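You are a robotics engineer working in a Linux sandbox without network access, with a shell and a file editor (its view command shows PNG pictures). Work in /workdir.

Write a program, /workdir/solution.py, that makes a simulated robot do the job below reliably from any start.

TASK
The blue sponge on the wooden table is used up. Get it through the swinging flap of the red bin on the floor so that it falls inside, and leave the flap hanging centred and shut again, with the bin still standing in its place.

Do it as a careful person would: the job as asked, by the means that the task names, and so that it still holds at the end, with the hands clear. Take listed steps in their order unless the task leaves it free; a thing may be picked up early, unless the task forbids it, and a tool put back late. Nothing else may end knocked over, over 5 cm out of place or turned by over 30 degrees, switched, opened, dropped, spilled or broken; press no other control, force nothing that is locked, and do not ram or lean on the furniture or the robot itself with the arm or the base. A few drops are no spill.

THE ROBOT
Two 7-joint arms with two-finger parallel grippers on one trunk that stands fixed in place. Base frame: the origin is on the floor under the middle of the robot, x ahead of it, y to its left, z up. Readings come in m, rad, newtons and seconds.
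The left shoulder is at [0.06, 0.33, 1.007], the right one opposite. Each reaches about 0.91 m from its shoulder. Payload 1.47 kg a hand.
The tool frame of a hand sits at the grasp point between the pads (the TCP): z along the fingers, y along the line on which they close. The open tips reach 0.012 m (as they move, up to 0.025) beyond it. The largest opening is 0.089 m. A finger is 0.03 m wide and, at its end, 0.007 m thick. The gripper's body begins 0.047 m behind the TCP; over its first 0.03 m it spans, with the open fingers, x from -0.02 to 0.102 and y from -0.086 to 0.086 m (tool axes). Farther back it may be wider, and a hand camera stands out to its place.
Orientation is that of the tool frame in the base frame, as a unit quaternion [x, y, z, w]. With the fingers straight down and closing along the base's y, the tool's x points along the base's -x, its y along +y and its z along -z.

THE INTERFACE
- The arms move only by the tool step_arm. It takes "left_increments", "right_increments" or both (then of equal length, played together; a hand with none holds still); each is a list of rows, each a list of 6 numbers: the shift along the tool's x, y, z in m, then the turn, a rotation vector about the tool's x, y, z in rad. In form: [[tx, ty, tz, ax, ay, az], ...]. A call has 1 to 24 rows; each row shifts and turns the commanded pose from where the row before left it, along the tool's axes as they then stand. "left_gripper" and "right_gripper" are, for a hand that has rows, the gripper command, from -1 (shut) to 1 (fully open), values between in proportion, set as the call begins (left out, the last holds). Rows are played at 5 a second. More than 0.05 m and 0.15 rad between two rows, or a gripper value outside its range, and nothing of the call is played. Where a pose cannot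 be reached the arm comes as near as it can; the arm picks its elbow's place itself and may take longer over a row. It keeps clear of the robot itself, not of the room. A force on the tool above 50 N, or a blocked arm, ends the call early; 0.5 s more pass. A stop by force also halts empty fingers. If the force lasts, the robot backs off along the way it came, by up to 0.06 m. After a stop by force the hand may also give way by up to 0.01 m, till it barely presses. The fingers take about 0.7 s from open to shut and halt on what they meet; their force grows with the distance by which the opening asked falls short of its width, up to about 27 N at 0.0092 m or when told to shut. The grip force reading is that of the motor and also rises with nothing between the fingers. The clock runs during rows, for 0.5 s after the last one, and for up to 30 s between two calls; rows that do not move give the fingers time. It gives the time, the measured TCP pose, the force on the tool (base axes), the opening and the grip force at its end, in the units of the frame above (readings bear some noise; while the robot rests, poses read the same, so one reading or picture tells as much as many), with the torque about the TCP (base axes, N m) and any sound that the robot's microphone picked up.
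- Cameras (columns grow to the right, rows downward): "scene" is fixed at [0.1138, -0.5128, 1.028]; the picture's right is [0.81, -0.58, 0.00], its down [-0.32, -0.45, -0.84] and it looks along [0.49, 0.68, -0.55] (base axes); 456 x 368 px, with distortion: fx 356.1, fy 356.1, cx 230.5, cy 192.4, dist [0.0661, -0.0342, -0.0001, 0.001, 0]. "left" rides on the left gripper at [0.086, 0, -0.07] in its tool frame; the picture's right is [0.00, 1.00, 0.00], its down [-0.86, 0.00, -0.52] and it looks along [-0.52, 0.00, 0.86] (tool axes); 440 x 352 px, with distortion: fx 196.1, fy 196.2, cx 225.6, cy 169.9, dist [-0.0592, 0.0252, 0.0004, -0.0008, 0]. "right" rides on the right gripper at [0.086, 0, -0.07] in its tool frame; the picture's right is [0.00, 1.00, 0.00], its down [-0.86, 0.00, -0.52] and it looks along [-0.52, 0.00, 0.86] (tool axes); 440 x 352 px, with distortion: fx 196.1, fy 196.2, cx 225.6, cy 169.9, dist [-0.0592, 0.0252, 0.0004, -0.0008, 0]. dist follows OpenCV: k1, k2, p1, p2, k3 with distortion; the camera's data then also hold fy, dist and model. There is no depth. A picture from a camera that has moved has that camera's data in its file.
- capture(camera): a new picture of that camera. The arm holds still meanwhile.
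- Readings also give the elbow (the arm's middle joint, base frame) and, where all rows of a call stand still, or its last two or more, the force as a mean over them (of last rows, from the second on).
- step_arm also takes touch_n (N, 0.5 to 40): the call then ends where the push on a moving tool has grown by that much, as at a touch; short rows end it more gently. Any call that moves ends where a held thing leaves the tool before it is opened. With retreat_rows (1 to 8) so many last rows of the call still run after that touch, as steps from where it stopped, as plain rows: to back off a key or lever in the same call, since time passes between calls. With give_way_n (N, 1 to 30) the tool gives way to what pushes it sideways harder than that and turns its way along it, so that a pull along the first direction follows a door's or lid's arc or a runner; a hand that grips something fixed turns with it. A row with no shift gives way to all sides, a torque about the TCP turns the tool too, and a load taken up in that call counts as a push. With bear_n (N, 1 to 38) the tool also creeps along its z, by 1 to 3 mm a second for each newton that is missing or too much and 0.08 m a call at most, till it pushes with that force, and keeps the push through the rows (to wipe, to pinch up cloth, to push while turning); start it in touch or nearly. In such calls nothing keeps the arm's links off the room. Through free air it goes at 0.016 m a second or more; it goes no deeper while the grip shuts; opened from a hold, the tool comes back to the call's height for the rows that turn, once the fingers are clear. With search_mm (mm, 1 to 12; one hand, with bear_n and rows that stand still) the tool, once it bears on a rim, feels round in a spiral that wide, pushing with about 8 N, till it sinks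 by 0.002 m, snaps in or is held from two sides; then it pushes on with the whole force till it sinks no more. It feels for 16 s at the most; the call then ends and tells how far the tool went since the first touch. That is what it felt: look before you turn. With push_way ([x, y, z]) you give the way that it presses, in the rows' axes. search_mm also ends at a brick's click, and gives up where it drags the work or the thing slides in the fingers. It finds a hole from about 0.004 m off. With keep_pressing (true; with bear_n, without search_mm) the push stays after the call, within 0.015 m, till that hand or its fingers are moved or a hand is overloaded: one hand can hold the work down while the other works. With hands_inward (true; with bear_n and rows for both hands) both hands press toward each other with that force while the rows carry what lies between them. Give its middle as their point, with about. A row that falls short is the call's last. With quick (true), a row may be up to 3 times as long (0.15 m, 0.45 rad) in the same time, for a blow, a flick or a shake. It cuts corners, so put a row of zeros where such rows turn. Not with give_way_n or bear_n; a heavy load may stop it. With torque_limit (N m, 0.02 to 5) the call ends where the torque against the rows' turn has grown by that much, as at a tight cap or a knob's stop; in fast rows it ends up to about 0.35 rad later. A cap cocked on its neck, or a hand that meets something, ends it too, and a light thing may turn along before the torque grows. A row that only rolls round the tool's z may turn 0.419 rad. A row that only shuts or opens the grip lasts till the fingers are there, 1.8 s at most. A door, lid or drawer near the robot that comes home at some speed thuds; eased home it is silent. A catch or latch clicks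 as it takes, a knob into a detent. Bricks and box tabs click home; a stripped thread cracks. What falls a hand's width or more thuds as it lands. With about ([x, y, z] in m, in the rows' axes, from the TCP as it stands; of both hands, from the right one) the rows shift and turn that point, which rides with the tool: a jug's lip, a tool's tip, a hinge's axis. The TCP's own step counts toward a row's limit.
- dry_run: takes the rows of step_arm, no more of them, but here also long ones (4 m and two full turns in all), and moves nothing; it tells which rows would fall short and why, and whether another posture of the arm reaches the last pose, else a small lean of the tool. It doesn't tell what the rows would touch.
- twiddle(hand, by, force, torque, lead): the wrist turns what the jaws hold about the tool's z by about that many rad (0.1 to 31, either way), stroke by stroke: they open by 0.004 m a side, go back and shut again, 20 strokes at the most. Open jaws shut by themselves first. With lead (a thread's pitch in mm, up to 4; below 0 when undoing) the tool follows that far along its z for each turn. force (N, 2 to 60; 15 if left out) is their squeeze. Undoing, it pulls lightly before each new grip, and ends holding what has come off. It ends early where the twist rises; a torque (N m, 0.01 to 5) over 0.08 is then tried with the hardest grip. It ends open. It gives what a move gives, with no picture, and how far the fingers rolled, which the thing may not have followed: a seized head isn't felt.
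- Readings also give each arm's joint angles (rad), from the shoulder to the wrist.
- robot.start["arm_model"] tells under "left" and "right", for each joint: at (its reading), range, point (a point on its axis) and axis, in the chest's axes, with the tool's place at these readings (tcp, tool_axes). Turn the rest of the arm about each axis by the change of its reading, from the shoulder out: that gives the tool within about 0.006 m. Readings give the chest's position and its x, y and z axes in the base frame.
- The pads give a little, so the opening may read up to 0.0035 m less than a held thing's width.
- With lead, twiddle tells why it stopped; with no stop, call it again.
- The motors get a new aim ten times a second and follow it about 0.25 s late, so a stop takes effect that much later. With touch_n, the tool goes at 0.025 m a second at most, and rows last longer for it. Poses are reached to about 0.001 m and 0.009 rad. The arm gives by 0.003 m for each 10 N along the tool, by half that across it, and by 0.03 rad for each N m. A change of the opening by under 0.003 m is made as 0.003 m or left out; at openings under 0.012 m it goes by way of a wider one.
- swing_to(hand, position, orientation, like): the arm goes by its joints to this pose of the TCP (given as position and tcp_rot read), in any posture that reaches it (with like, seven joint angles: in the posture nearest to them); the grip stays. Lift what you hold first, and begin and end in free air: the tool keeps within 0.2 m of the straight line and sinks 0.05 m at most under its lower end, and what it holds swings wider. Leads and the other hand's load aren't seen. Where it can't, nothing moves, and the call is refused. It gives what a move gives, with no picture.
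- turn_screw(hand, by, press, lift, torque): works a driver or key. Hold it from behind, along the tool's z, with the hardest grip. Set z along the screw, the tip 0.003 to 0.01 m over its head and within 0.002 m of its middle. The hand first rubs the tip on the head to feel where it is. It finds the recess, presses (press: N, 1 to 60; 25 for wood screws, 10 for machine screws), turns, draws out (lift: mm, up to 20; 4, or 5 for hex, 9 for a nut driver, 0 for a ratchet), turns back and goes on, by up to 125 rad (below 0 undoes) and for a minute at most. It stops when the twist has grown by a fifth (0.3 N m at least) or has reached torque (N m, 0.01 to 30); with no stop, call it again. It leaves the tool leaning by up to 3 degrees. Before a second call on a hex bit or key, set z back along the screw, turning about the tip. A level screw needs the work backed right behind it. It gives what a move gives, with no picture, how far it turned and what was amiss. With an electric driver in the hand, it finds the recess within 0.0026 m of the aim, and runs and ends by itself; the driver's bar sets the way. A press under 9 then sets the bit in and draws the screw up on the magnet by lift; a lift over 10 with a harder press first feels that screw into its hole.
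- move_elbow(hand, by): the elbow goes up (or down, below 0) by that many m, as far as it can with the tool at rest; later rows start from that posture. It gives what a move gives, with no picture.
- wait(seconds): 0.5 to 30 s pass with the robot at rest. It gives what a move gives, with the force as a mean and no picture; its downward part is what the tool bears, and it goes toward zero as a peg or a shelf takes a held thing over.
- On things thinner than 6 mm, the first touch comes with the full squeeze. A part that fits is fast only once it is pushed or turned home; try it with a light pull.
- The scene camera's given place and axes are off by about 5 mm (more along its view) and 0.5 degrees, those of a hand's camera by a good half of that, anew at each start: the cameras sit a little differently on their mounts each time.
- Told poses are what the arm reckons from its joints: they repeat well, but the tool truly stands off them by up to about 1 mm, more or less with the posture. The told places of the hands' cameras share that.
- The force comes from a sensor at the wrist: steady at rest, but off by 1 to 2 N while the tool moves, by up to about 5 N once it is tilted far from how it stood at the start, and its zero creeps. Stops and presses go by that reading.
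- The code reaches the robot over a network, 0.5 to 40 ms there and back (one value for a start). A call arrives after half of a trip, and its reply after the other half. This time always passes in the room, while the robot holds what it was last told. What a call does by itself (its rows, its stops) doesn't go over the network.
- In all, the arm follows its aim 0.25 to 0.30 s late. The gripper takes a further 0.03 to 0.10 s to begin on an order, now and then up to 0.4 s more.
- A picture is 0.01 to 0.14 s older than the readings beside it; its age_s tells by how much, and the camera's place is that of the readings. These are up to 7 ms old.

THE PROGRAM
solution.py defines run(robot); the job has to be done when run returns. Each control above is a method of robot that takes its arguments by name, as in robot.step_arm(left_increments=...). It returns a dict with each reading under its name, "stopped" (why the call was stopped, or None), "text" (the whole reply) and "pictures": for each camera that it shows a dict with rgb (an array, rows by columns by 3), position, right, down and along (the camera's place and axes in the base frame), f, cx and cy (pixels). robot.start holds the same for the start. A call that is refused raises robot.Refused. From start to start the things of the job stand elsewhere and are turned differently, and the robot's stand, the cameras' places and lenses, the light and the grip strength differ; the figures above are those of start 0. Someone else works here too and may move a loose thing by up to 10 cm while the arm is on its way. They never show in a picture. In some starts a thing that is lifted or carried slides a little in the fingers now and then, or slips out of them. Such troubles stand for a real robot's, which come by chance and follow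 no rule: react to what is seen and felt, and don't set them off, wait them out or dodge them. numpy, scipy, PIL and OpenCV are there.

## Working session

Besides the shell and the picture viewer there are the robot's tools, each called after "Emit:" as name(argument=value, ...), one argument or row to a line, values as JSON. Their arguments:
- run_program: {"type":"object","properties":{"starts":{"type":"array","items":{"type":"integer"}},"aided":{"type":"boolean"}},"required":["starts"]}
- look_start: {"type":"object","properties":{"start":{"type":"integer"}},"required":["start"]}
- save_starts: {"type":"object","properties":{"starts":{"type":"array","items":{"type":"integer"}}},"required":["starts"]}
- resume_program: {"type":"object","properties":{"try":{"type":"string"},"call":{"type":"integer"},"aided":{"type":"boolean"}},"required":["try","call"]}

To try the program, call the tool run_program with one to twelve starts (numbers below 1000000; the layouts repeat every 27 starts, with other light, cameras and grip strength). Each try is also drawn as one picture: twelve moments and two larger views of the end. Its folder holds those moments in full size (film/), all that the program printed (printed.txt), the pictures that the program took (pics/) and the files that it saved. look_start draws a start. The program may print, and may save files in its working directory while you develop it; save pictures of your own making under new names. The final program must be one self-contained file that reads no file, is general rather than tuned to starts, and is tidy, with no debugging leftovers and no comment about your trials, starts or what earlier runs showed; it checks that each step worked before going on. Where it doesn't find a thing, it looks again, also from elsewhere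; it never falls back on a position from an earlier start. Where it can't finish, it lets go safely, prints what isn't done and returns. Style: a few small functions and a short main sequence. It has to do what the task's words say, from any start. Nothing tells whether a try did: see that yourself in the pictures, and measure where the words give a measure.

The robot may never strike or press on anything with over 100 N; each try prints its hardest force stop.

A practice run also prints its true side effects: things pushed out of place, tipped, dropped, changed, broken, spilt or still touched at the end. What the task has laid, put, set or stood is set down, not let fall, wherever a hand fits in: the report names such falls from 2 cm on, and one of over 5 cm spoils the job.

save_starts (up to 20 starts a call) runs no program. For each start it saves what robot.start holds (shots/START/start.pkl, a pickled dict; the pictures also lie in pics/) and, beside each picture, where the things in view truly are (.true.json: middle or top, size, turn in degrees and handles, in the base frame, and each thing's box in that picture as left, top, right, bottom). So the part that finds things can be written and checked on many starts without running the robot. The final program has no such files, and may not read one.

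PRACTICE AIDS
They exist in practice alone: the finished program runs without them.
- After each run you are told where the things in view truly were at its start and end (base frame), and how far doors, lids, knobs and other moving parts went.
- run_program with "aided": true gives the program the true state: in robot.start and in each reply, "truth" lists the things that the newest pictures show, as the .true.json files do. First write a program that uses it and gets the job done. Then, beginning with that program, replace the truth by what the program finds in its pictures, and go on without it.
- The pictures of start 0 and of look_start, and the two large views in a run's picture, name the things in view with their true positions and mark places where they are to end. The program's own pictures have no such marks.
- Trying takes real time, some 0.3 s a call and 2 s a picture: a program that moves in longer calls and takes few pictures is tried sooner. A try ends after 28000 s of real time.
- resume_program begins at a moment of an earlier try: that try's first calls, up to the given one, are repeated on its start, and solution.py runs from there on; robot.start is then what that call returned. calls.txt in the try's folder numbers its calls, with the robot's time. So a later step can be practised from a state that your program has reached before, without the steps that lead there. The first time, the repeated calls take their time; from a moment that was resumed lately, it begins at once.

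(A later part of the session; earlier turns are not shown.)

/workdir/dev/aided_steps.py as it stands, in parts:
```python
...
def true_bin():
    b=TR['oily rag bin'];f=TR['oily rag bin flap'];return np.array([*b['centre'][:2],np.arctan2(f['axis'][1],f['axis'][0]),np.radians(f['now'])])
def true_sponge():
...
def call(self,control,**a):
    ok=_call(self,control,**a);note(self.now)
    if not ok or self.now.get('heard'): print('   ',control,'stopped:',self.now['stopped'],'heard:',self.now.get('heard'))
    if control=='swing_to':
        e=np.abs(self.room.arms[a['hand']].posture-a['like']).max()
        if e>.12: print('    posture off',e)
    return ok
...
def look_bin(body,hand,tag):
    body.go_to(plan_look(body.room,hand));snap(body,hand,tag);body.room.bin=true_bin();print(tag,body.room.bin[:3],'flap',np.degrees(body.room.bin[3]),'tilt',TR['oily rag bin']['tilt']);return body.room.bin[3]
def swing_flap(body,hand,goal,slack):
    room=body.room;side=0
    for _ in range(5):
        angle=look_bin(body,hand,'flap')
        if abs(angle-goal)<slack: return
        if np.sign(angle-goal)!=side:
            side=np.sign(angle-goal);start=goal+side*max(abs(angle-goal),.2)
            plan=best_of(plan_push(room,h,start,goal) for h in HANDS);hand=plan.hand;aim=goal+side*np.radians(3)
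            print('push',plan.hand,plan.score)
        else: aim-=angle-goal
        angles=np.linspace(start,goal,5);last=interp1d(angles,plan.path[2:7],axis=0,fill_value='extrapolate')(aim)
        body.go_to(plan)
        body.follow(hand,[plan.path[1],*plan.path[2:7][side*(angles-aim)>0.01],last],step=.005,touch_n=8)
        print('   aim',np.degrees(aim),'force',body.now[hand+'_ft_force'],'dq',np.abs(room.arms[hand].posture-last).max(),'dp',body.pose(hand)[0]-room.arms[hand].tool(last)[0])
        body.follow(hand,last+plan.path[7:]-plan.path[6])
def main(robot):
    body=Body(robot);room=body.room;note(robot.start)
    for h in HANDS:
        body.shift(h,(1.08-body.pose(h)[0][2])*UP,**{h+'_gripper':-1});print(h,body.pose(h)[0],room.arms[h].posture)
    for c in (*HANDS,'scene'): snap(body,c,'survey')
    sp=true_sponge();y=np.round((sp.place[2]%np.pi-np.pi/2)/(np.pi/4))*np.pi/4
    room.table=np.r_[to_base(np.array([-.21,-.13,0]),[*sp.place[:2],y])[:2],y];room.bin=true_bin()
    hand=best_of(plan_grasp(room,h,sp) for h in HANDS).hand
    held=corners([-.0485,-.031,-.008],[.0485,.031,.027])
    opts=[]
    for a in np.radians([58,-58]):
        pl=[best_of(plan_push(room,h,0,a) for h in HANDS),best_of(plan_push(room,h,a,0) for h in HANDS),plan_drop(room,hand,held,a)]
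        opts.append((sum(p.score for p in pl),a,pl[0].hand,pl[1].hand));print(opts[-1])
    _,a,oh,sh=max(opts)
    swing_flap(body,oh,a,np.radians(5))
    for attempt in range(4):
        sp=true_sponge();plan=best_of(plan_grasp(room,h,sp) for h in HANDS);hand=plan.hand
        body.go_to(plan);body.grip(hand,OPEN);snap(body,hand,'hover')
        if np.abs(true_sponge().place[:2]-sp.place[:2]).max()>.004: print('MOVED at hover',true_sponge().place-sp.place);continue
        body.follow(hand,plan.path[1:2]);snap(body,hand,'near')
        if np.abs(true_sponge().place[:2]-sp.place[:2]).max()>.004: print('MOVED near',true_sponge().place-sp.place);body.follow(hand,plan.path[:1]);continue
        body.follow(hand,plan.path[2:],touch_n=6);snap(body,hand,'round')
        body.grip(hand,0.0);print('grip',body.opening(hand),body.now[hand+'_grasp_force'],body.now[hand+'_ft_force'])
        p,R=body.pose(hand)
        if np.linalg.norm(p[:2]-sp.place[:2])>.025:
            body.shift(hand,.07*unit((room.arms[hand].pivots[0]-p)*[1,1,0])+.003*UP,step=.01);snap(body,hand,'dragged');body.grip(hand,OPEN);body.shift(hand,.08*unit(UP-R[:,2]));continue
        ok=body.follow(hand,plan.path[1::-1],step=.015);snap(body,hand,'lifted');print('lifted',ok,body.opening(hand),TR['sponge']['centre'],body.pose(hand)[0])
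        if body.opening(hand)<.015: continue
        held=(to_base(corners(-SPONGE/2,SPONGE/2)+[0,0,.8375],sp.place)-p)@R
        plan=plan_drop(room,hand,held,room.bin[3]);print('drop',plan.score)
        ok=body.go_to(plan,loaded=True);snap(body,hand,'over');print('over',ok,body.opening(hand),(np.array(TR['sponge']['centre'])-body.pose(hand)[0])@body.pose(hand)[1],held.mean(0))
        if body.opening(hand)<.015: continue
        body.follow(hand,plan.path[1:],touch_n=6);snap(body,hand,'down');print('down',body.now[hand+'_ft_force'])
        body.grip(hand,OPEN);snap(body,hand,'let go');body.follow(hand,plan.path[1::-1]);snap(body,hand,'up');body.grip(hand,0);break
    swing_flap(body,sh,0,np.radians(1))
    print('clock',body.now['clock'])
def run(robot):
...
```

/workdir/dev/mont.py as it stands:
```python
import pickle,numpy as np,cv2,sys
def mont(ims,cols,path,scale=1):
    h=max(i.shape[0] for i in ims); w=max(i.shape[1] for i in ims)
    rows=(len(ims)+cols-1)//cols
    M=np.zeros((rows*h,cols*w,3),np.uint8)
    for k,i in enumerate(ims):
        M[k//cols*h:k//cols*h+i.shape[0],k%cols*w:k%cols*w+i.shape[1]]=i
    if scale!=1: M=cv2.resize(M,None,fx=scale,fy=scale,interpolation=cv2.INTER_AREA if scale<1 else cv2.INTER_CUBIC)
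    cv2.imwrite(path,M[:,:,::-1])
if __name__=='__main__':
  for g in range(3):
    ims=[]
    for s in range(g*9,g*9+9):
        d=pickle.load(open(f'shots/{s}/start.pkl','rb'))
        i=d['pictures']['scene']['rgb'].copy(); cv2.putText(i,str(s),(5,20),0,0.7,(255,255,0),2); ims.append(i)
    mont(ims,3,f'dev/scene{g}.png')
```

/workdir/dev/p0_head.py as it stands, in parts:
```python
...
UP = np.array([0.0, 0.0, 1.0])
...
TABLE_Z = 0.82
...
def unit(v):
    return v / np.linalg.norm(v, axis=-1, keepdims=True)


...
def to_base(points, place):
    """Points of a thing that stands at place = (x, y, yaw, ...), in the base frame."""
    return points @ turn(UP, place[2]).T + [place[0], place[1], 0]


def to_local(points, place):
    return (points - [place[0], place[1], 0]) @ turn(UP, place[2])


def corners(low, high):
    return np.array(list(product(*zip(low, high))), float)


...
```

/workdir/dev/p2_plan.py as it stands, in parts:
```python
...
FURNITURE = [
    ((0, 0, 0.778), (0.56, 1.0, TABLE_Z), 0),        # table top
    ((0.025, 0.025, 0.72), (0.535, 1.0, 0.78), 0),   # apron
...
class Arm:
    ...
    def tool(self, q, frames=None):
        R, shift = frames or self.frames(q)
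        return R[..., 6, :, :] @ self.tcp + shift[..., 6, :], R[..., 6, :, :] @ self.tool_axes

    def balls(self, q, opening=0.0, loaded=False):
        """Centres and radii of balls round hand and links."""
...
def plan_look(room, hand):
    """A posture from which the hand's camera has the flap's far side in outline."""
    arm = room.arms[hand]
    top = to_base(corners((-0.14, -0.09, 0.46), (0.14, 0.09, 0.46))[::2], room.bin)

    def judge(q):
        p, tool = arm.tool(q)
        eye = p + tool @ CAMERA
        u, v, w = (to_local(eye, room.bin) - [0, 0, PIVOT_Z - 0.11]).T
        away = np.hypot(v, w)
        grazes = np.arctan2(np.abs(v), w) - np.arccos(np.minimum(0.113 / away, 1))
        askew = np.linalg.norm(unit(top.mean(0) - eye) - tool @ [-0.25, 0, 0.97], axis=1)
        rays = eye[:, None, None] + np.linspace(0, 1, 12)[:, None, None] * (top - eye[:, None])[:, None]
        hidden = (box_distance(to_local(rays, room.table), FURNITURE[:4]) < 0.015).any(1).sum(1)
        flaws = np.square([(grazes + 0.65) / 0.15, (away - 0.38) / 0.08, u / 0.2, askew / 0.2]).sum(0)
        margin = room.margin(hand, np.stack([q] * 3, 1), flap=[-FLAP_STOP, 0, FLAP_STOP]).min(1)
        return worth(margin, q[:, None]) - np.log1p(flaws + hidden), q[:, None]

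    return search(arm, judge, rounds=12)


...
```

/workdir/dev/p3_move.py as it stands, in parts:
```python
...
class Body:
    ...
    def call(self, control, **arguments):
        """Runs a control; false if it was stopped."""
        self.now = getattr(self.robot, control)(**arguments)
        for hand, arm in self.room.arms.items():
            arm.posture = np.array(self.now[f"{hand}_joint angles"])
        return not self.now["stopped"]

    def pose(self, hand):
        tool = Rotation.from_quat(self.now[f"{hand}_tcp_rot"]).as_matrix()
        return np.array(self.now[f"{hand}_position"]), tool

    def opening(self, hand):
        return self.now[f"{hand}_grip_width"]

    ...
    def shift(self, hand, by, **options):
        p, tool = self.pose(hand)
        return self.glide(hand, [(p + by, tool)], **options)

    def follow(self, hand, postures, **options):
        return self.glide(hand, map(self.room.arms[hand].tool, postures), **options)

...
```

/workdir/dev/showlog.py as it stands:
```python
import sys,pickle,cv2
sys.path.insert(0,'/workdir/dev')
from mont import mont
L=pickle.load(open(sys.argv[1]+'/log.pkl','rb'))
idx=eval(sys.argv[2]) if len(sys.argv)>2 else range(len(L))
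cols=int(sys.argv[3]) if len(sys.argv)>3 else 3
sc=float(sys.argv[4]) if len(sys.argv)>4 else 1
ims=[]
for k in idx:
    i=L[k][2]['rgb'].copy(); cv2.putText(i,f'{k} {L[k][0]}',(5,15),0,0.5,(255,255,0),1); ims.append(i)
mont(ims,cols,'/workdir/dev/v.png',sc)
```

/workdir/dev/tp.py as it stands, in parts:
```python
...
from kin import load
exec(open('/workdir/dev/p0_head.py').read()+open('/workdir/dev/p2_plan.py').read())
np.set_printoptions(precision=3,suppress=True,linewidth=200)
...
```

View /workdir/dev/v.png

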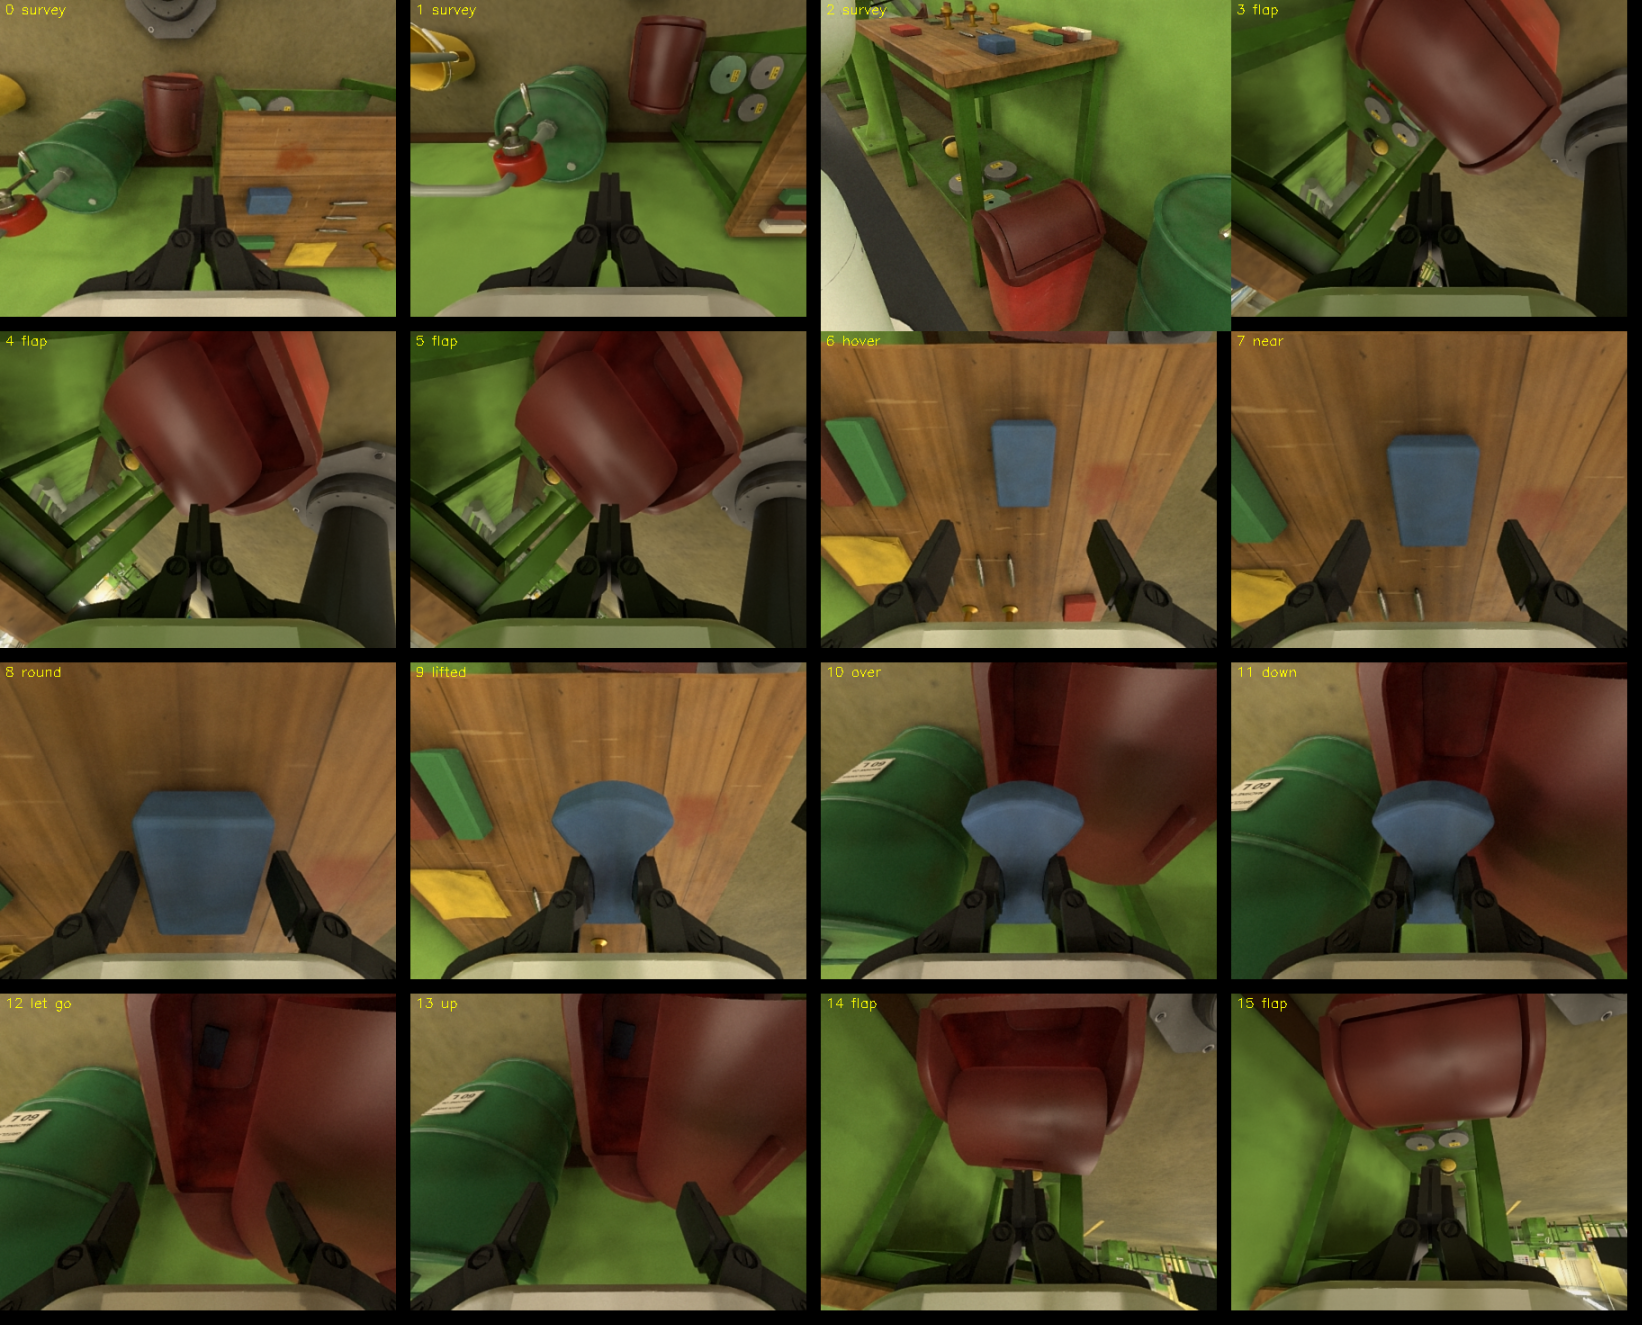

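```bash
cd /workdir/dev; python3 - <<'EOF'
s=open('p2_plan.py').read()
s=s.replace("corners((-0.14, -0.09, 0.46), (0.14, 0.09, 0.46))[::2]","corners((-0.15, -0.12, 0.41), (0.15, 0.12, 0.41))[::2]")
s=s.replace("(away - 0.38) / 0.08","(away - 0.42) / 0.08")
open('p2_plan.py','w').write(s)
s=open('aided_steps.py').read()
s=s.replace("f=TR['oily rag bin flap'];","f=TR.get('oily rag bin flap',dict(axis=[np.cos(np.radians(b['yaw'])),np.sin(np.radians(b['yaw']))],now=0));")
s=s.replace("""last=interp1d(angles,plan.path[2:7],axis=0,fill_value='extrapolate')(aim)""","""near,last=interp1d(angles,plan.path[2:7],axis=0,fill_value='extrapolate')([aim+side*.1,aim])""")
s=s.replace("""[side*(angles-aim)>0.01],last],step=.005,touch_n=8)""","""[side*(angles-aim)>0.11],near],step=.005,touch_n=8)
        body.follow(hand,[last],step=.001,touch_n=8)""")
s=s.replace("""        print('   aim',np.degrees(aim),'force'""","""        body.call('wait',seconds=.5);print('   aim',np.degrees(aim),'pitch %.0f'%np.degrees(np.arcsin(-body.pose(hand)[1][2,2])),'force'""")
s=s.replace("    print('clock'","    look_bin(body,sh,'end') if abs(np.degrees(true_bin()[3]))>1 else 0\n    print('clock'")
s=s.replace("print(h,body.pose(h)[0],room.arms[h].posture)","print(h,body.pose(h)[0],room.arms[h].posture) if abs(body.pose(h)[0][2]-1.08)>.01 else 0").replace(";print(opts[-1])","")
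s=s.replace("print(tag,body.room.bin[:3],'flap',np.degrees(body.room.bin[3]),'tilt',TR['oily rag bin']['tilt'])","print(tag,body.room.bin[:3],'%.1f'%np.degrees(body.room.bin[3]))")
s=s.replace("print('   aim',np.degrees(aim),","print('   aim %.1f'%np.degrees(aim),").replace("'dq',np.abs(room.arms[hand].posture-last).max(),","'dq %.2f'%np.abs(room.arms[hand].posture-last).max(),").replace("print('push',plan.hand,plan.score)","print('push',plan.hand,'%.1f'%plan.score)")
open('aided_steps.py','w').write(s)
EOF
cat p0_head.py p2_plan.py p3_move.py aided_steps.py > ../solution.py
```

```text
(no output)
```

Emit:
run_program(
  starts=[1,2,5,14,17,20,22,24,25,26],
  aided=true,
)

```text
start 1: the program ran to its end; ended at 241 s after 146 calls; force stops 0; side effects: none; picture: runs/010_start1/film.png
truly, at the start (base frame, m): sponge middle [0.65, 0.32, 0.838]; oily rag bin middle [0.743, 0.068, 0.249], turned -93.0 degrees; drum pump crank middle [0.679, -0.4, 0.789], turned to 0.0 degrees (shut 0.0, open 360.0)
truly, at the end (base frame, m): sponge middle [0.726, 0.157, 0.053]; oily rag bin middle [0.743, 0.068, 0.249], turned -93.0 degrees; oily rag bin flap middle [0.738, 0.068, 0.456], turned to -4.8 degrees (shut 0.0, open -62.0); polishing compound middle [0.835, 0.32, 0.834], turned -90.0 degrees
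truly, parts that move: drum pump crank turns from 0 (shut) to 360 (open) degrees: 0 at the start, 0 to 0 on the way, 0 at the end; oily rag bin flap turns from 0 (shut) to -62 (open) degrees: 0 at the start, -4.9 to 57.2 on the way, -4.8 at the end
flap [ 0.743  0.068 -1.621] 0.0
push right -5.0
   aim 55.0 pitch 60 force [-1.6, -1.6, -0.2] dq 0.01 dp [ 0. -0. -0.]
flap [ 0.743  0.068 -1.621] 52.7
   aim 60.3 pitch 59 force [-1.0, 0.5, -0.2] dq 0.01 dp [-0.  0. -0.]
flap [ 0.743  0.068 -1.621] 57.2
grip 0.0252 25.2 [-1.1, 0.1, 7.5]
lifted True 0.0244 [0.65, 0.32, 0.935] [0.649 0.32  0.952]
drop -4.250359483009534
over True 0.0244 [-0.    -0.     0.018] [0.    0.001 0.014]
down [-0.1, -1.8, -0.7]
    posture off 0.14413785886719155
flap [ 0.743  0.068 -1.621] 57.1
push right -6.3
   aim 3.0 pitch 50 force [1.7, -0.5, 2.5] dq 0.03 dp [ 0. -0. -0.]
flap [ 0.743  0.068 -1.621] 7.1
   aim -4.1 pitch 49 force [0.4, -1.9, 3.2] dq 0.03 dp [ 0.001 -0.     0.002]
flap [ 0.743  0.068 -1.621] 2.4
   aim -6.5 pitch 49 force [1.4, -1.4, 2.6] dq 0.03 dp [ 0.001 -0.     0.003]
    posture off 0.3245049907860451
flap [ 0.743  0.068 -1.621] 2.2
    step_arm stopped: None heard: thud
   aim -8.7 pitch 49 force [0.5, -0.1, 3.6] dq 0.11 dp [0.001 0.    0.002]
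flap [ 0.743  0.068 -1.621] -4.9
push right -3.5
   aim -3.0 pitch 69 force [0.2, 0.4, 0.7] dq 0.08 dp [0.    0.001 0.   ]
end [ 0.743  0.068 -1.621] -4.8
clock 241.3

start 2: the program ran to its end; ended at 176 s after 109 calls; force stops 0; side effects: none; picture: runs/010_start2/film.png
truly, at the start (base frame, m): sponge middle [0.6, 0.32, 0.838]; oily rag bin middle [0.729, -0.013, 0.249], turned -63.0 degrees; drum pump crank middle [0.629, -0.4, 0.789], turned to 0.0 degrees (shut 0.0, open 360.0); oily rag bin flap middle [0.727, -0.014, 0.456], turned to 0.0 degrees (shut 0.0, open -62.0)
truly, at the end (base frame, m): oily rag bin middle [0.729, -0.013, 0.249], turned -63.0 degrees; oily rag bin flap middle [0.727, -0.014, 0.456], turned to -0.7 degrees (shut 0.0, open -62.0); drum pump crank middle [0.629, -0.4, 0.789], turned to 0.0 degrees (shut 0.0, open 360.0)
truly, parts that move: drum pump crank turns from 0 (shut) to 360 (open) degrees: 0 at the start, 0 to 0 on the way, 0 at the end; oily rag bin flap turns from 0 (shut) to -62 (open) degrees: 0 at the start, -0.7 to 57.2 on the way, -0.7 at the end
flap [ 0.729 -0.013 -1.094] 0.0
push left -4.3
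   aim 55.0 pitch 50 force [-1.6, -0.5, -0.3] dq 0.01 dp [-0.     0.001 -0.   ]
flap [ 0.729 -0.013 -1.094] 52.8
   aim 60.2 pitch 50 force [-0.3, 0.3, -0.2] dq 0.03 dp [-0.001 -0.     0.   ]
flap [ 0.729 -0.013 -1.094] 57.2
grip 0.0248 25.4 [-0.2, -0.1, 7.0]
lifted True 0.0245 [0.599, 0.32, 0.935] [0.599 0.32  0.952]
drop -4.674551794898907
over True 0.0245 [-0.    -0.     0.018] [-0.     0.001  0.014]
down [-0.2, 0.5, -0.3]
flap [ 0.729 -0.013 -1.094] 57.2
push left -4.6
   aim 3.0 pitch 53 force [-0.2, 0.3, 0.6] dq 0.03 dp [0.    0.001 0.   ]
flap [ 0.729 -0.013 -1.094] 3.8
    step_arm stopped: None heard: thud
   aim -0.8 pitch 53 force [1.0, 0.2, 1.3] dq 0.04 dp [-0.     0.001  0.   ]
flap [ 0.729 -0.013 -1.094] -0.7
clock 176.4

start 5: the program ran to its end; ended at 171 s after 103 calls; force stops 0; side effects: none; picture: runs/010_start5/film.png
truly, at the start (base frame, m): sponge middle [0.6, 0.32, 0.838]; oily rag bin middle [0.442, -0.057, 0.249], turned 152.0 degrees; drum pump crank middle [0.629, -0.4, 0.789], turned to 0.0 degrees (shut 0.0, open 360.0); oily rag bin flap middle [0.443, -0.055, 0.456], turned to 0.0 degrees (shut 0.0, open -62.0)
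truly, at the end (base frame, m): oily rag bin middle [0.442, -0.057, 0.249], turned 152.0 degrees; oily rag bin flap middle [0.443, -0.055, 0.456], turned to -0.5 degrees (shut 0.0, open -62.0); drum pump crank middle [0.629, -0.4, 0.789], turned to 0.0 degrees (shut 0.0, open 360.0)
truly, parts that move: drum pump crank turns from 0 (shut) to 360 (open) degrees: 0 at the start, 0 to 0 on the way, 0 at the end; oily rag bin flap turns from 0 (shut) to -62 (open) degrees: 0 at the start, -54.2 to 0 on the way, -0.5 at the end
flap [ 0.442 -0.057  2.651] 0.0
push right -3.5
   aim -55.0 pitch 50 force [-0.2, -1.6, -0.2] dq 0.04 dp [-0.  0. -0.]
flap [ 0.442 -0.057  2.651] -54.2
grip 0.0272 22.2 [-0.4, -0.3, 7.0]
lifted True 0.0265 [0.599, 0.321, 0.934] [0.6   0.32  0.952]
drop -4.565423843322509
over True 0.0265 [-0.001  0.     0.018] [-0.     0.002  0.014]
down [0.0, -0.1, 0.0]
flap [ 0.442 -0.057  2.651] -54.2
push left -3.4
   aim -3.0 pitch 74 force [0.4, 0.8, 0.6] dq 0.02 dp [-0.     0.    -0.001]
flap [ 0.442 -0.057  2.651] -4.5
   aim 1.5 pitch 75 force [0.0, 0.0, 0.4] dq 0.01 dp [-0. -0.  0.]
flap [ 0.442 -0.057  2.651] -0.5
clock 170.6

start 14: the program ran to its end; ended at 167 s after 99 calls; force stops 0; side effects: none; picture: runs/010_start14/film.png
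truly, at the start (base frame, m): sponge middle [0.65, 0.32, 0.838]; oily rag bin middle [0.539, -0.096, 0.249], turned 49.0 degrees; drum pump crank middle [0.679, -0.4, 0.789], turned to 0.0 degrees (shut 0.0, open 360.0); oily rag bin flap middle [0.541, -0.098, 0.456], turned to 0.0 degrees (shut 0.0, open -62.0)
truly, at the end (base frame, m): sponge middle [0.539, -0.017, 0.022]; oily rag bin middle [0.539, -0.096, 0.249], turned 49.0 degrees; oily rag bin flap middle [0.541, -0.098, 0.456], turned to -0.1 degrees (shut 0.0, open -62.0)
truly, parts that move: drum pump crank turns from 0 (shut) to 360 (open) degrees: 0 at the start, 0 to 0 on the way, 0 at the end; oily rag bin flap turns from 0 (shut) to -62 (open) degrees: 0 at the start, -53.7 to 0 on the way, -0.1 at the end
flap [ 0.539 -0.096  0.863] 0.0
push right -3.5
   aim -55.0 pitch 57 force [-1.0, -0.1, -2.1] dq 0.06 dp [-0.  0.  0.]
flap [ 0.539 -0.096  0.863] -53.7
grip 0.0265 22.7 [-0.5, 0.5, 6.6]
lifted True 0.0252 [0.649, 0.32, 0.934] [0.649 0.32  0.952]
drop -4.684969066123765
over True 0.0252 [ 0.001 -0.     0.018] [-0.     0.002  0.014]
down [-0.2, 0.0, -0.1]
flap [ 0.539 -0.096  0.863] -53.7
push right -3.4
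   aim -3.0 pitch 75 force [0.6, -0.5, -0.5] dq 0.08 dp [ 0.  0. -0.]
flap [ 0.539 -0.096  0.863] -4.5
    step_arm stopped: None heard: thud
   aim 1.5 pitch 75 force [0.3, -0.6, -0.5] dq 0.07 dp [-0.001 -0.001 -0.   ]
flap [ 0.539 -0.096  0.863] -0.1
clock 167.4

start 17: the program ran to its end; ended at 202 s after 120 calls; force stops 0; side effects: none; picture: runs/010_start17/film.png
truly, at the start (base frame, m): sponge middle [0.6, 0.32, 0.838]; oily rag bin middle [0.787, 0.037, 0.249], turned -35.0 degrees; drum pump crank middle [0.629, -0.4, 0.789], turned to 0.0 degrees (shut 0.0, open 360.0)
truly, at the end (base frame, m): oily rag bin middle [0.787, 0.037, 0.249], turned -35.0 degrees; oily rag bin flap middle [0.786, 0.035, 0.456], turned to 0.6 degrees (shut 0.0, open -62.0); drum pump crank middle [0.629, -0.4, 0.789], turned to 0.0 degrees (shut 0.0, open 360.0)
truly, parts that move: drum pump crank turns from 0 (shut) to 360 (open) degrees: 0 at the start, 0 to 0 on the way, 0 at the end; oily rag bin flap turns from 0 (shut) to -62 (open) degrees: 0 at the start, 0 to 57.9 on the way, 0.6 at the end
flap [ 0.787  0.037 -0.616] 0.0
push left -4.9
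   aim 55.0 pitch 60 force [-2.3, -1.3, 0.3] dq 0.05 dp [ 0. -0. -0.]
flap [ 0.787  0.037 -0.616] 52.8
   aim 60.2 pitch 60 force [-0.2, -2.5, 1.0] dq 0.04 dp [-0.    -0.001  0.   ]
flap [ 0.787  0.037 -0.616] 57.9
grip 0.0255 25.1 [0.5, 0.2, 5.8]
lifted True 0.0247 [0.599, 0.32, 0.934] [0.6   0.321 0.952]
drop -4.72739482862001
over True 0.0247 [-0.    -0.001  0.018] [-0.    -0.001  0.014]
down [0.3, 0.2, -0.4]
flap [ 0.787  0.037 -0.616] 57.9
push left -4.8
   aim 3.0 pitch 44 force [0.8, 0.5, 0.6] dq 0.01 dp [-0.     0.    -0.001]
flap [ 0.787  0.037 -0.616] 5.2
   aim -2.2 pitch 44 force [0.9, 0.6, 0.4] dq 0.01 dp [-0.    -0.     0.001]
flap [ 0.787  0.037 -0.616] 2.4
   aim -4.6 pitch 44 force [0.9, 0.0, 0.5] dq 0.02 dp [-0.001  0.     0.   ]
flap [ 0.787  0.037 -0.616] 0.6
clock 201.8

start 20: the program ran to its end; ended at 211 s after 131 calls; force stops 0; side effects: sponge on the floor; picture: runs/010_start20/film.png
truly, at the start (base frame, m): sponge middle [0.933, 0.014, 0.838]; oily rag bin middle [0.467, 0.006, 0.249], turned -153.0 degrees; drum pump crank middle [0.445, -0.516, 0.789], turned to 0.0 degrees (shut 0.0, open 360.0); oily rag bin flap middle [0.466, 0.008, 0.456], turned to 0.0 degrees (shut 0.0, open -62.0)
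truly, at the end (base frame, m): sponge middle [0.519, -0.249, 0.033]; oily rag bin middle [0.467, 0.006, 0.249], turned -153.0 degrees; oily rag bin flap middle [0.466, 0.008, 0.456], turned to 0.4 degrees (shut 0.0, open -62.0); drum pump crank middle [0.445, -0.516, 0.789], turned to 0.0 degrees (shut 0.0, open 360.0)
truly, parts that move: drum pump crank turns from 0 (shut) to 360 (open) degrees: 0 at the start, 0 to 0 on the way, 0 at the end; oily rag bin flap turns from 0 (shut) to -62 (open) degrees: 0 at the start, 0 to 55.4 on the way, 0.4 at the end
flap [ 0.467  0.006 -2.665] 0.0
push left -3.4
   aim 55.0 pitch 54 force [0.3, 1.3, 0.4] dq 0.01 dp [-0.    -0.001 -0.001]
flap [ 0.467  0.006 -2.665] 55.4
grip 0.0083 13.3 [0.1, 0.5, 2.5]
grip 0.0216 25.9 [-0.6, -1.4, 6.4]
grip 0.0208 25.9 [-1.1, -1.6, 6.7]
lifted True 0.0091 [0.803, -0.067, 0.912] [ 0.804 -0.068  0.947]
MOVED at hover [-0.284 -0.182 -0.387]
flap [ 0.467  0.006 -2.665] 55.4
push left -3.4
   aim 3.0 pitch 73 force [0.4, 0.1, 0.9] dq 0.01 dp [-0.  0. -0.]
flap [ 0.467  0.006 -2.665] 5.3
    step_arm stopped: None heard: thud
   aim -2.3 pitch 73 force [1.0, 0.5, 1.5] dq 0.01 dp [-0.001  0.     0.001]
flap [ 0.467  0.006 -2.665] 0.4
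clock 211.3

start 22: the program ran to its end; ended at 169 s after 101 calls; force stops 0; side effects: none; picture: runs/010_start22/film.png
truly, at the start (base frame, m): sponge middle [0.481, 0.58, 0.838]; oily rag bin middle [0.584, 0.003, 0.249], turned -67.0 degrees; oily rag bin flap middle [0.582, 0.002, 0.456], turned to 0.0 degrees (shut 0.0, open -62.0)
truly, at the end (base frame, m): oily rag bin middle [0.584, 0.003, 0.249], turned -67.0 degrees; oily rag bin flap middle [0.582, 0.002, 0.456], turned to -0.5 degrees (shut 0.0, open -62.0)
truly, parts that move: oily rag bin flap turns from 0 (shut) to -62 (open) degrees: 0 at the start, -0.5 to 54.4 on the way, -0.5 at the end; drum pump crank turns from 0 (shut) to 360 (open) degrees: 0 at the start, 0 to 0 on the way, 0 at the end
flap [ 0.584  0.003 -1.161] 0.0
push right -3.6
   aim 55.0 pitch 53 force [-2.3, 0.2, -0.6] dq 0.02 dp [0.001 0.    0.   ]
flap [ 0.584  0.003 -1.161] 54.4
grip 0.0252 25.8 [-0.7, -0.4, 7.8]
lifted True 0.0244 [0.48, 0.58, 0.934] [0.48  0.579 0.952]
drop -4.589335142751385
over True 0.0244 [ 0.001 -0.001  0.019] [-0.001  0.002  0.014]
down [0.3, 0.0, -0.4]
flap [ 0.584  0.003 -1.161] 54.4
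push left -3.4
   aim 3.0 pitch 82 force [0.8, -0.2, 0.5] dq 0.01 dp [-0.001 -0.     0.001]
flap [ 0.584  0.003 -1.161] 5.7
    step_arm stopped: None heard: thud
   aim -2.7 pitch 81 force [0.3, -0.1, -0.1] dq 0.01 dp [-0.  0. -0.]
flap [ 0.584  0.003 -1.161] -0.5
clock 168.6

start 24: the program ran to its end; ended at 164 s after 99 calls; force stops 0; side effects: none; picture: runs/010_start24/film.png
truly, at the start (base frame, m): sponge middle [0.4, 0.52, 0.838]; oily rag bin middle [0.601, 0.236, 0.249], turned 48.0 degrees; drum pump crank middle [0.429, -0.2, 0.789], turned to 0.0 degrees (shut 0.0, open 360.0); polishing compound middle [0.585, 0.52, 0.834], turned -90.0 degrees; polishing compound middle [0.645, 0.52, 0.834], turned -90.0 degrees; oily rag bin flap middle [0.603, 0.234, 0.456], turned to 0.0 degrees (shut 0.0, open -62.0); polishing compound middle [0.705, 0.52, 0.834], turned -90.0 degrees; blunt centre punch middle [0.425, 0.75, 0.826], turned -88.0 degrees
truly, at the end (base frame, m): oily rag bin middle [0.601, 0.236, 0.249], turned 48.0 degrees; oily rag bin flap middle [0.603, 0.234, 0.456], turned to 0.0 degrees (shut 0.0, open -62.0); drum pump crank middle [0.429, -0.2, 0.789], turned to 0.0 degrees (shut 0.0, open 360.0); polishing compound middle [0.645, 0.52, 0.834], turned -90.0 degrees; polishing compound middle [0.585, 0.52, 0.834], turned -90.0 degrees; polishing compound middle [0.705, 0.52, 0.834], turned -90.0 degrees
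truly, parts that move: drum pump crank turns from 0 (shut) to 360 (open) degrees: 0 at the start, 0 to 0 on the way, 0 at the end; oily rag bin flap turns from 0 (shut) to -62 (open) degrees: 0 at the start, -54.3 to 0 on the way, 0 at the end
flap [0.601 0.236 0.835] 0.0
push left -3.7
   aim -55.0 pitch 68 force [-1.5, 2.0, -0.8] dq 0.02 dp [-0.  0.  0.]
flap [0.601 0.236 0.835] -54.3
grip 0.0248 26.1 [-0.1, -0.5, 8.1]
lifted True 0.0244 [0.4, 0.52, 0.936] [0.4   0.52  0.954]
drop -4.49507586440693
over True 0.0244 [-0.001 -0.     0.018] [-0.001 -0.001  0.014]
down [-0.3, -0.3, 0.1]
flap [0.601 0.236 0.835] -54.3
push left -3.4
   aim -3.0 pitch 63 force [-0.2, -0.2, 0.1] dq 0.02 dp [-0.    -0.001 -0.   ]
flap [0.601 0.236 0.835] -4.6
    step_arm stopped: None heard: thud
   aim 1.6 pitch 63 force [0.0, -0.6, 0.4] dq 0.01 dp [-0.001  0.     0.   ]
flap [0.601 0.236 0.835] 0.0
clock 163.8

start 25: the program ran to its end; ended at 167 s after 98 calls; force stops 0; side effects: none; picture: runs/010_start25/film.png
truly, at the start (base frame, m): sponge middle [0.764, 0.509, 0.838]; oily rag bin middle [0.762, 0.001, 0.249], turned 7.0 degrees; oily rag bin flap middle [0.762, -0.002, 0.456], turned to 0.0 degrees (shut 0.0, open -62.0)
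truly, at the end (base frame, m): sponge middle [0.789, 0.015, 0.022]; oily rag bin middle [0.762, 0.001, 0.249], turned 7.0 degrees; oily rag bin flap middle [0.762, -0.002, 0.456], turned to -0.8 degrees (shut 0.0, open -62.0); abrasive pad middle [0.403, 0.686, 0.831]
truly, parts that move: oily rag bin flap turns from 0 (shut) to -62 (open) degrees: 0 at the start, -54.1 to 0 on the way, -0.8 at the end
flap [0.762 0.001 0.111] 0.0
push left -4.4
   aim -55.0 pitch 62 force [0.6, 1.4, 0.9] dq 0.04 dp [ 0.    -0.001  0.   ]
flap [0.762 0.001 0.111] -54.1
grip 0.0235 26.0 [-0.4, -0.2, 5.8]
lifted True 0.0231 [0.754, 0.519, 0.932] [0.753 0.519 0.954]
drop -4.690311645329601
over True 0.0231 [ 0.005 -0.001  0.021] [ 0.006 -0.001  0.017]
down [0.0, -0.3, -0.3]
flap [0.762 0.001 0.111] -54.1
push right -3.5
   aim -3.0 pitch 69 force [-0.3, 0.3, 0.8] dq 0.01 dp [-0. -0. -0.]
flap [0.762 0.001 0.111] -4.6
   aim 1.6 pitch 69 force [-0.5, -0.5, -0.1] dq 0.01 dp [ 0.    -0.001  0.   ]
flap [0.762 0.001 0.111] -0.8
clock 166.9

start 26: the program ran to its end; ended at 185 s after 108 calls; force stops 0; side effects: none; picture: runs/010_start26/film.png
truly, at the start (base frame, m): sponge middle [0.6, 0.32, 0.838]; oily rag bin middle [0.754, 0.055, 0.249], turned -61.0 degrees; drum pump crank middle [0.629, -0.4, 0.789], turned to 0.0 degrees (shut 0.0, open 360.0); oily rag bin flap middle [0.752, 0.054, 0.456], turned to 0.0 degrees (shut 0.0, open -62.0)
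truly, at the end (base frame, m): sponge middle [0.773, 0.095, 0.022]; oily rag bin middle [0.754, 0.055, 0.249], turned -61.0 degrees; oily rag bin flap middle [0.752, 0.054, 0.456], turned to 0.0 degrees (shut 0.0, open -62.0); polishing compound middle [0.785, 0.32, 0.834], turned -90.0 degrees; polishing compound middle [0.845, 0.32, 0.834], turned -90.0 degrees; polishing compound middle [0.905, 0.32, 0.834], turned -90.0 degrees; drum pump crank middle [0.629, -0.4, 0.789], turned to 0.0 degrees (shut 0.0, open 360.0)
truly, parts that move: drum pump crank turns from 0 (shut) to 360 (open) degrees: 0 at the start, 0 to 0 on the way, 0 at the end; oily rag bin flap turns from 0 (shut) to -62 (open) degrees: 0 at the start, 0 to 56.5 on the way, 0 at the end
flap [ 0.754  0.055 -1.071] 0.0
push left -4.8
   aim 55.0 pitch 54 force [-0.3, 0.6, 0.2] dq 0.11 dp [0.001 0.    0.   ]
flap [ 0.754  0.055 -1.071] 52.7
   aim 60.3 pitch 55 force [-1.5, 0.2, -0.3] dq 0.12 dp [0.    0.001 0.001]
flap [ 0.754  0.055 -1.071] 56.5
grip 0.026 23.2 [-1.0, 0.1, 7.4]
lifted True 0.0256 [0.599, 0.32, 0.935] [0.599 0.32  0.953]
drop -4.501681598161825
over True 0.0256 [-0.002  0.001  0.018] [-0.     0.002  0.014]
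down [0.6, 1.2, 0.4]
flap [ 0.754  0.055 -1.071] 56.5
push left -5.6
   aim 3.0 pitch 30 force [0.7, 1.3, 1.3] dq 0.01 dp [ 0.001 -0.    -0.   ]
flap [ 0.754  0.055 -1.071] 2.0
    step_arm stopped: None heard: thud
   aim 1.0 pitch 30 force [1.8, 1.1, 1.9] dq 0.01 dp [-0.    -0.001  0.   ]
flap [ 0.754  0.055 -1.071] 0.0
clock 185.3
```

```bash
cd /workdir; python3 dev/showlog.py runs/010_start20 "[0,1,2,5,6,7,8,9,11,12,13,15,16,17,18,19]" 4 0.9
```

```text
(no output)
```

View /workdir/dev/v.png

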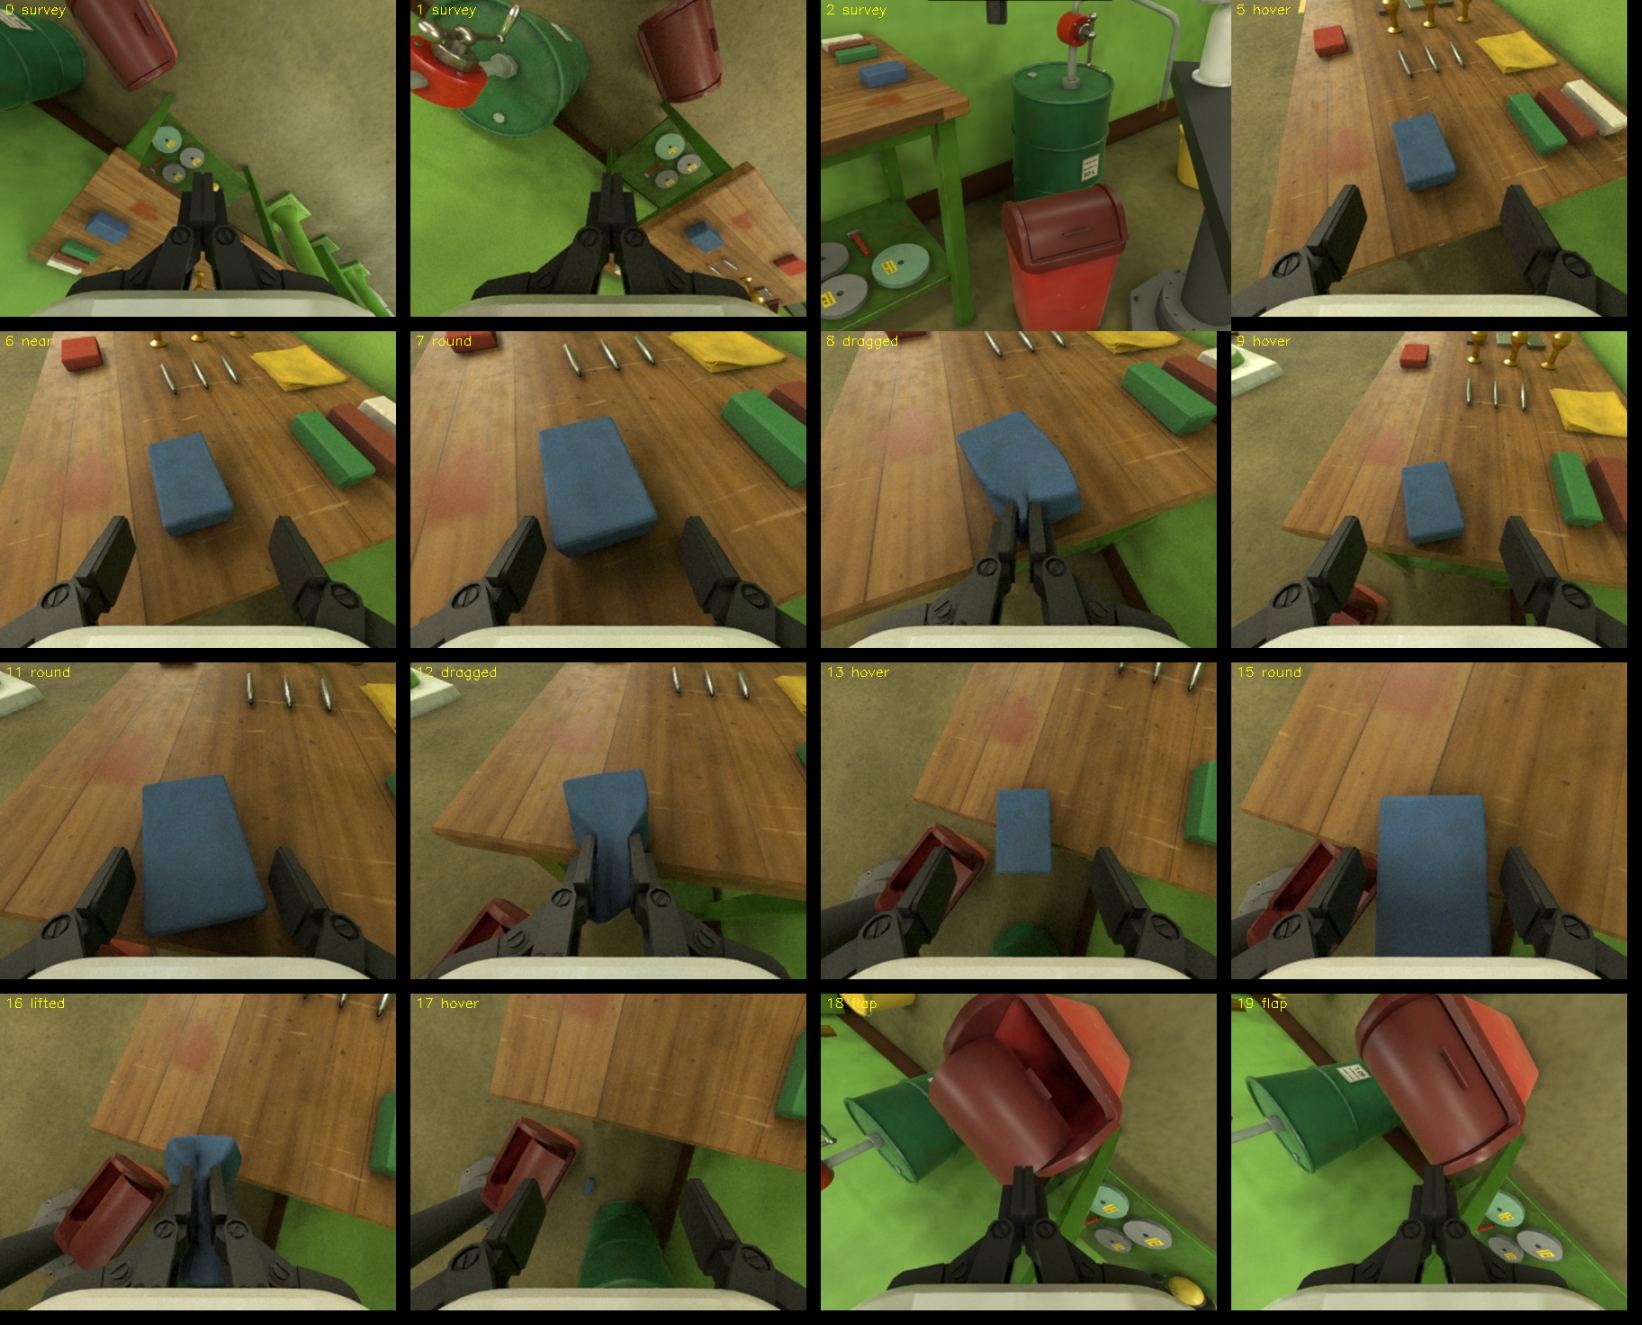

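```bash
cd /workdir/dev; python3 - <<'EOF'
s=open('aided_steps.py').read()
s=s.replace("""        if np.linalg.norm(p[:2]-sp.place[:2])>.025:
            body.shift(hand,.07*unit((room.arms[hand].pivots[0]-p)*[1,1,0])+.003*UP,step=.01)""","""        c=np.r_[sp.place[:2],0];way=to_base(np.clip(to_local(room.arms[hand].pivots[0],room.table),[.07,.07,0],[.3,.3,0]),room.table)-c
        if np.linalg.norm(p[:2]-sp.place[:2])>.025 and np.linalg.norm(way)>.03:
            body.shift(hand,way*min(1,.12/np.linalg.norm(way))+.003*UP,step=.01)""")
s=s.replace("""        if e>.12: print('    posture off',e)""","""        arm=self.room.arms[a['hand']];db=np.linalg.norm(arm.balls(arm.posture)[0]-arm.balls(np.array(a['like']))[0],axis=1).max()
        if db>.015: print('    posture off %.3f'%db,np.array(a['like']),arm.posture-a['like'])""")
s=s.replace("aim=goal+side*np.radians(3)","aim=goal+side*np.radians(0 if goal else 1.5)").replace("for _ in range(5):\n        angle","for _ in range(9):\n        angle")
s=s.replace("np.radians(5))","np.radians(6))").replace("<.015: continue","<.005: continue")
s=s.replace("print('grip',body.opening(hand),body.now[hand+'_grasp_force'],body.now[hand+'_ft_force'])","print('grip',body.opening(hand))")
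s=s.replace("""'force',body.now[hand+'_ft_force'],'dq %.2f'%np.abs(room.arms[hand].posture-last).max(),'dp',body.pose(hand)[0]-room.arms[hand].tool(last)[0])""","""'force %.1f'%np.linalg.norm(body.now[hand+'_ft_force']))""")
s=s.replace("if not ok or self.now.get('heard'):","if not ok or (self.now.get('heard') and 'touch_n' not in a):")
s=s.replace("print(tag,body.room.bin[:3],'%.1f'%np.degrees(body.room.bin[3]))","print(tag,'%.1f'%np.degrees(body.room.bin[3]),end=' ')")
open('aided_steps.py','w').write(s)
s=open('p2_plan.py').read()
s=s.replace("((0, 0, 0.778), (0.56, 1.0, TABLE_Z), 0),        # table top","((0, 0, 0.778), (0.56, 1.0, 0.814), 0),          # table top")
open('p2_plan.py','w').write(s)
EOF
cat p0_head.py p2_plan.py p3_move.py aided_steps.py > ../solution.py
```

```text
(no output)
```

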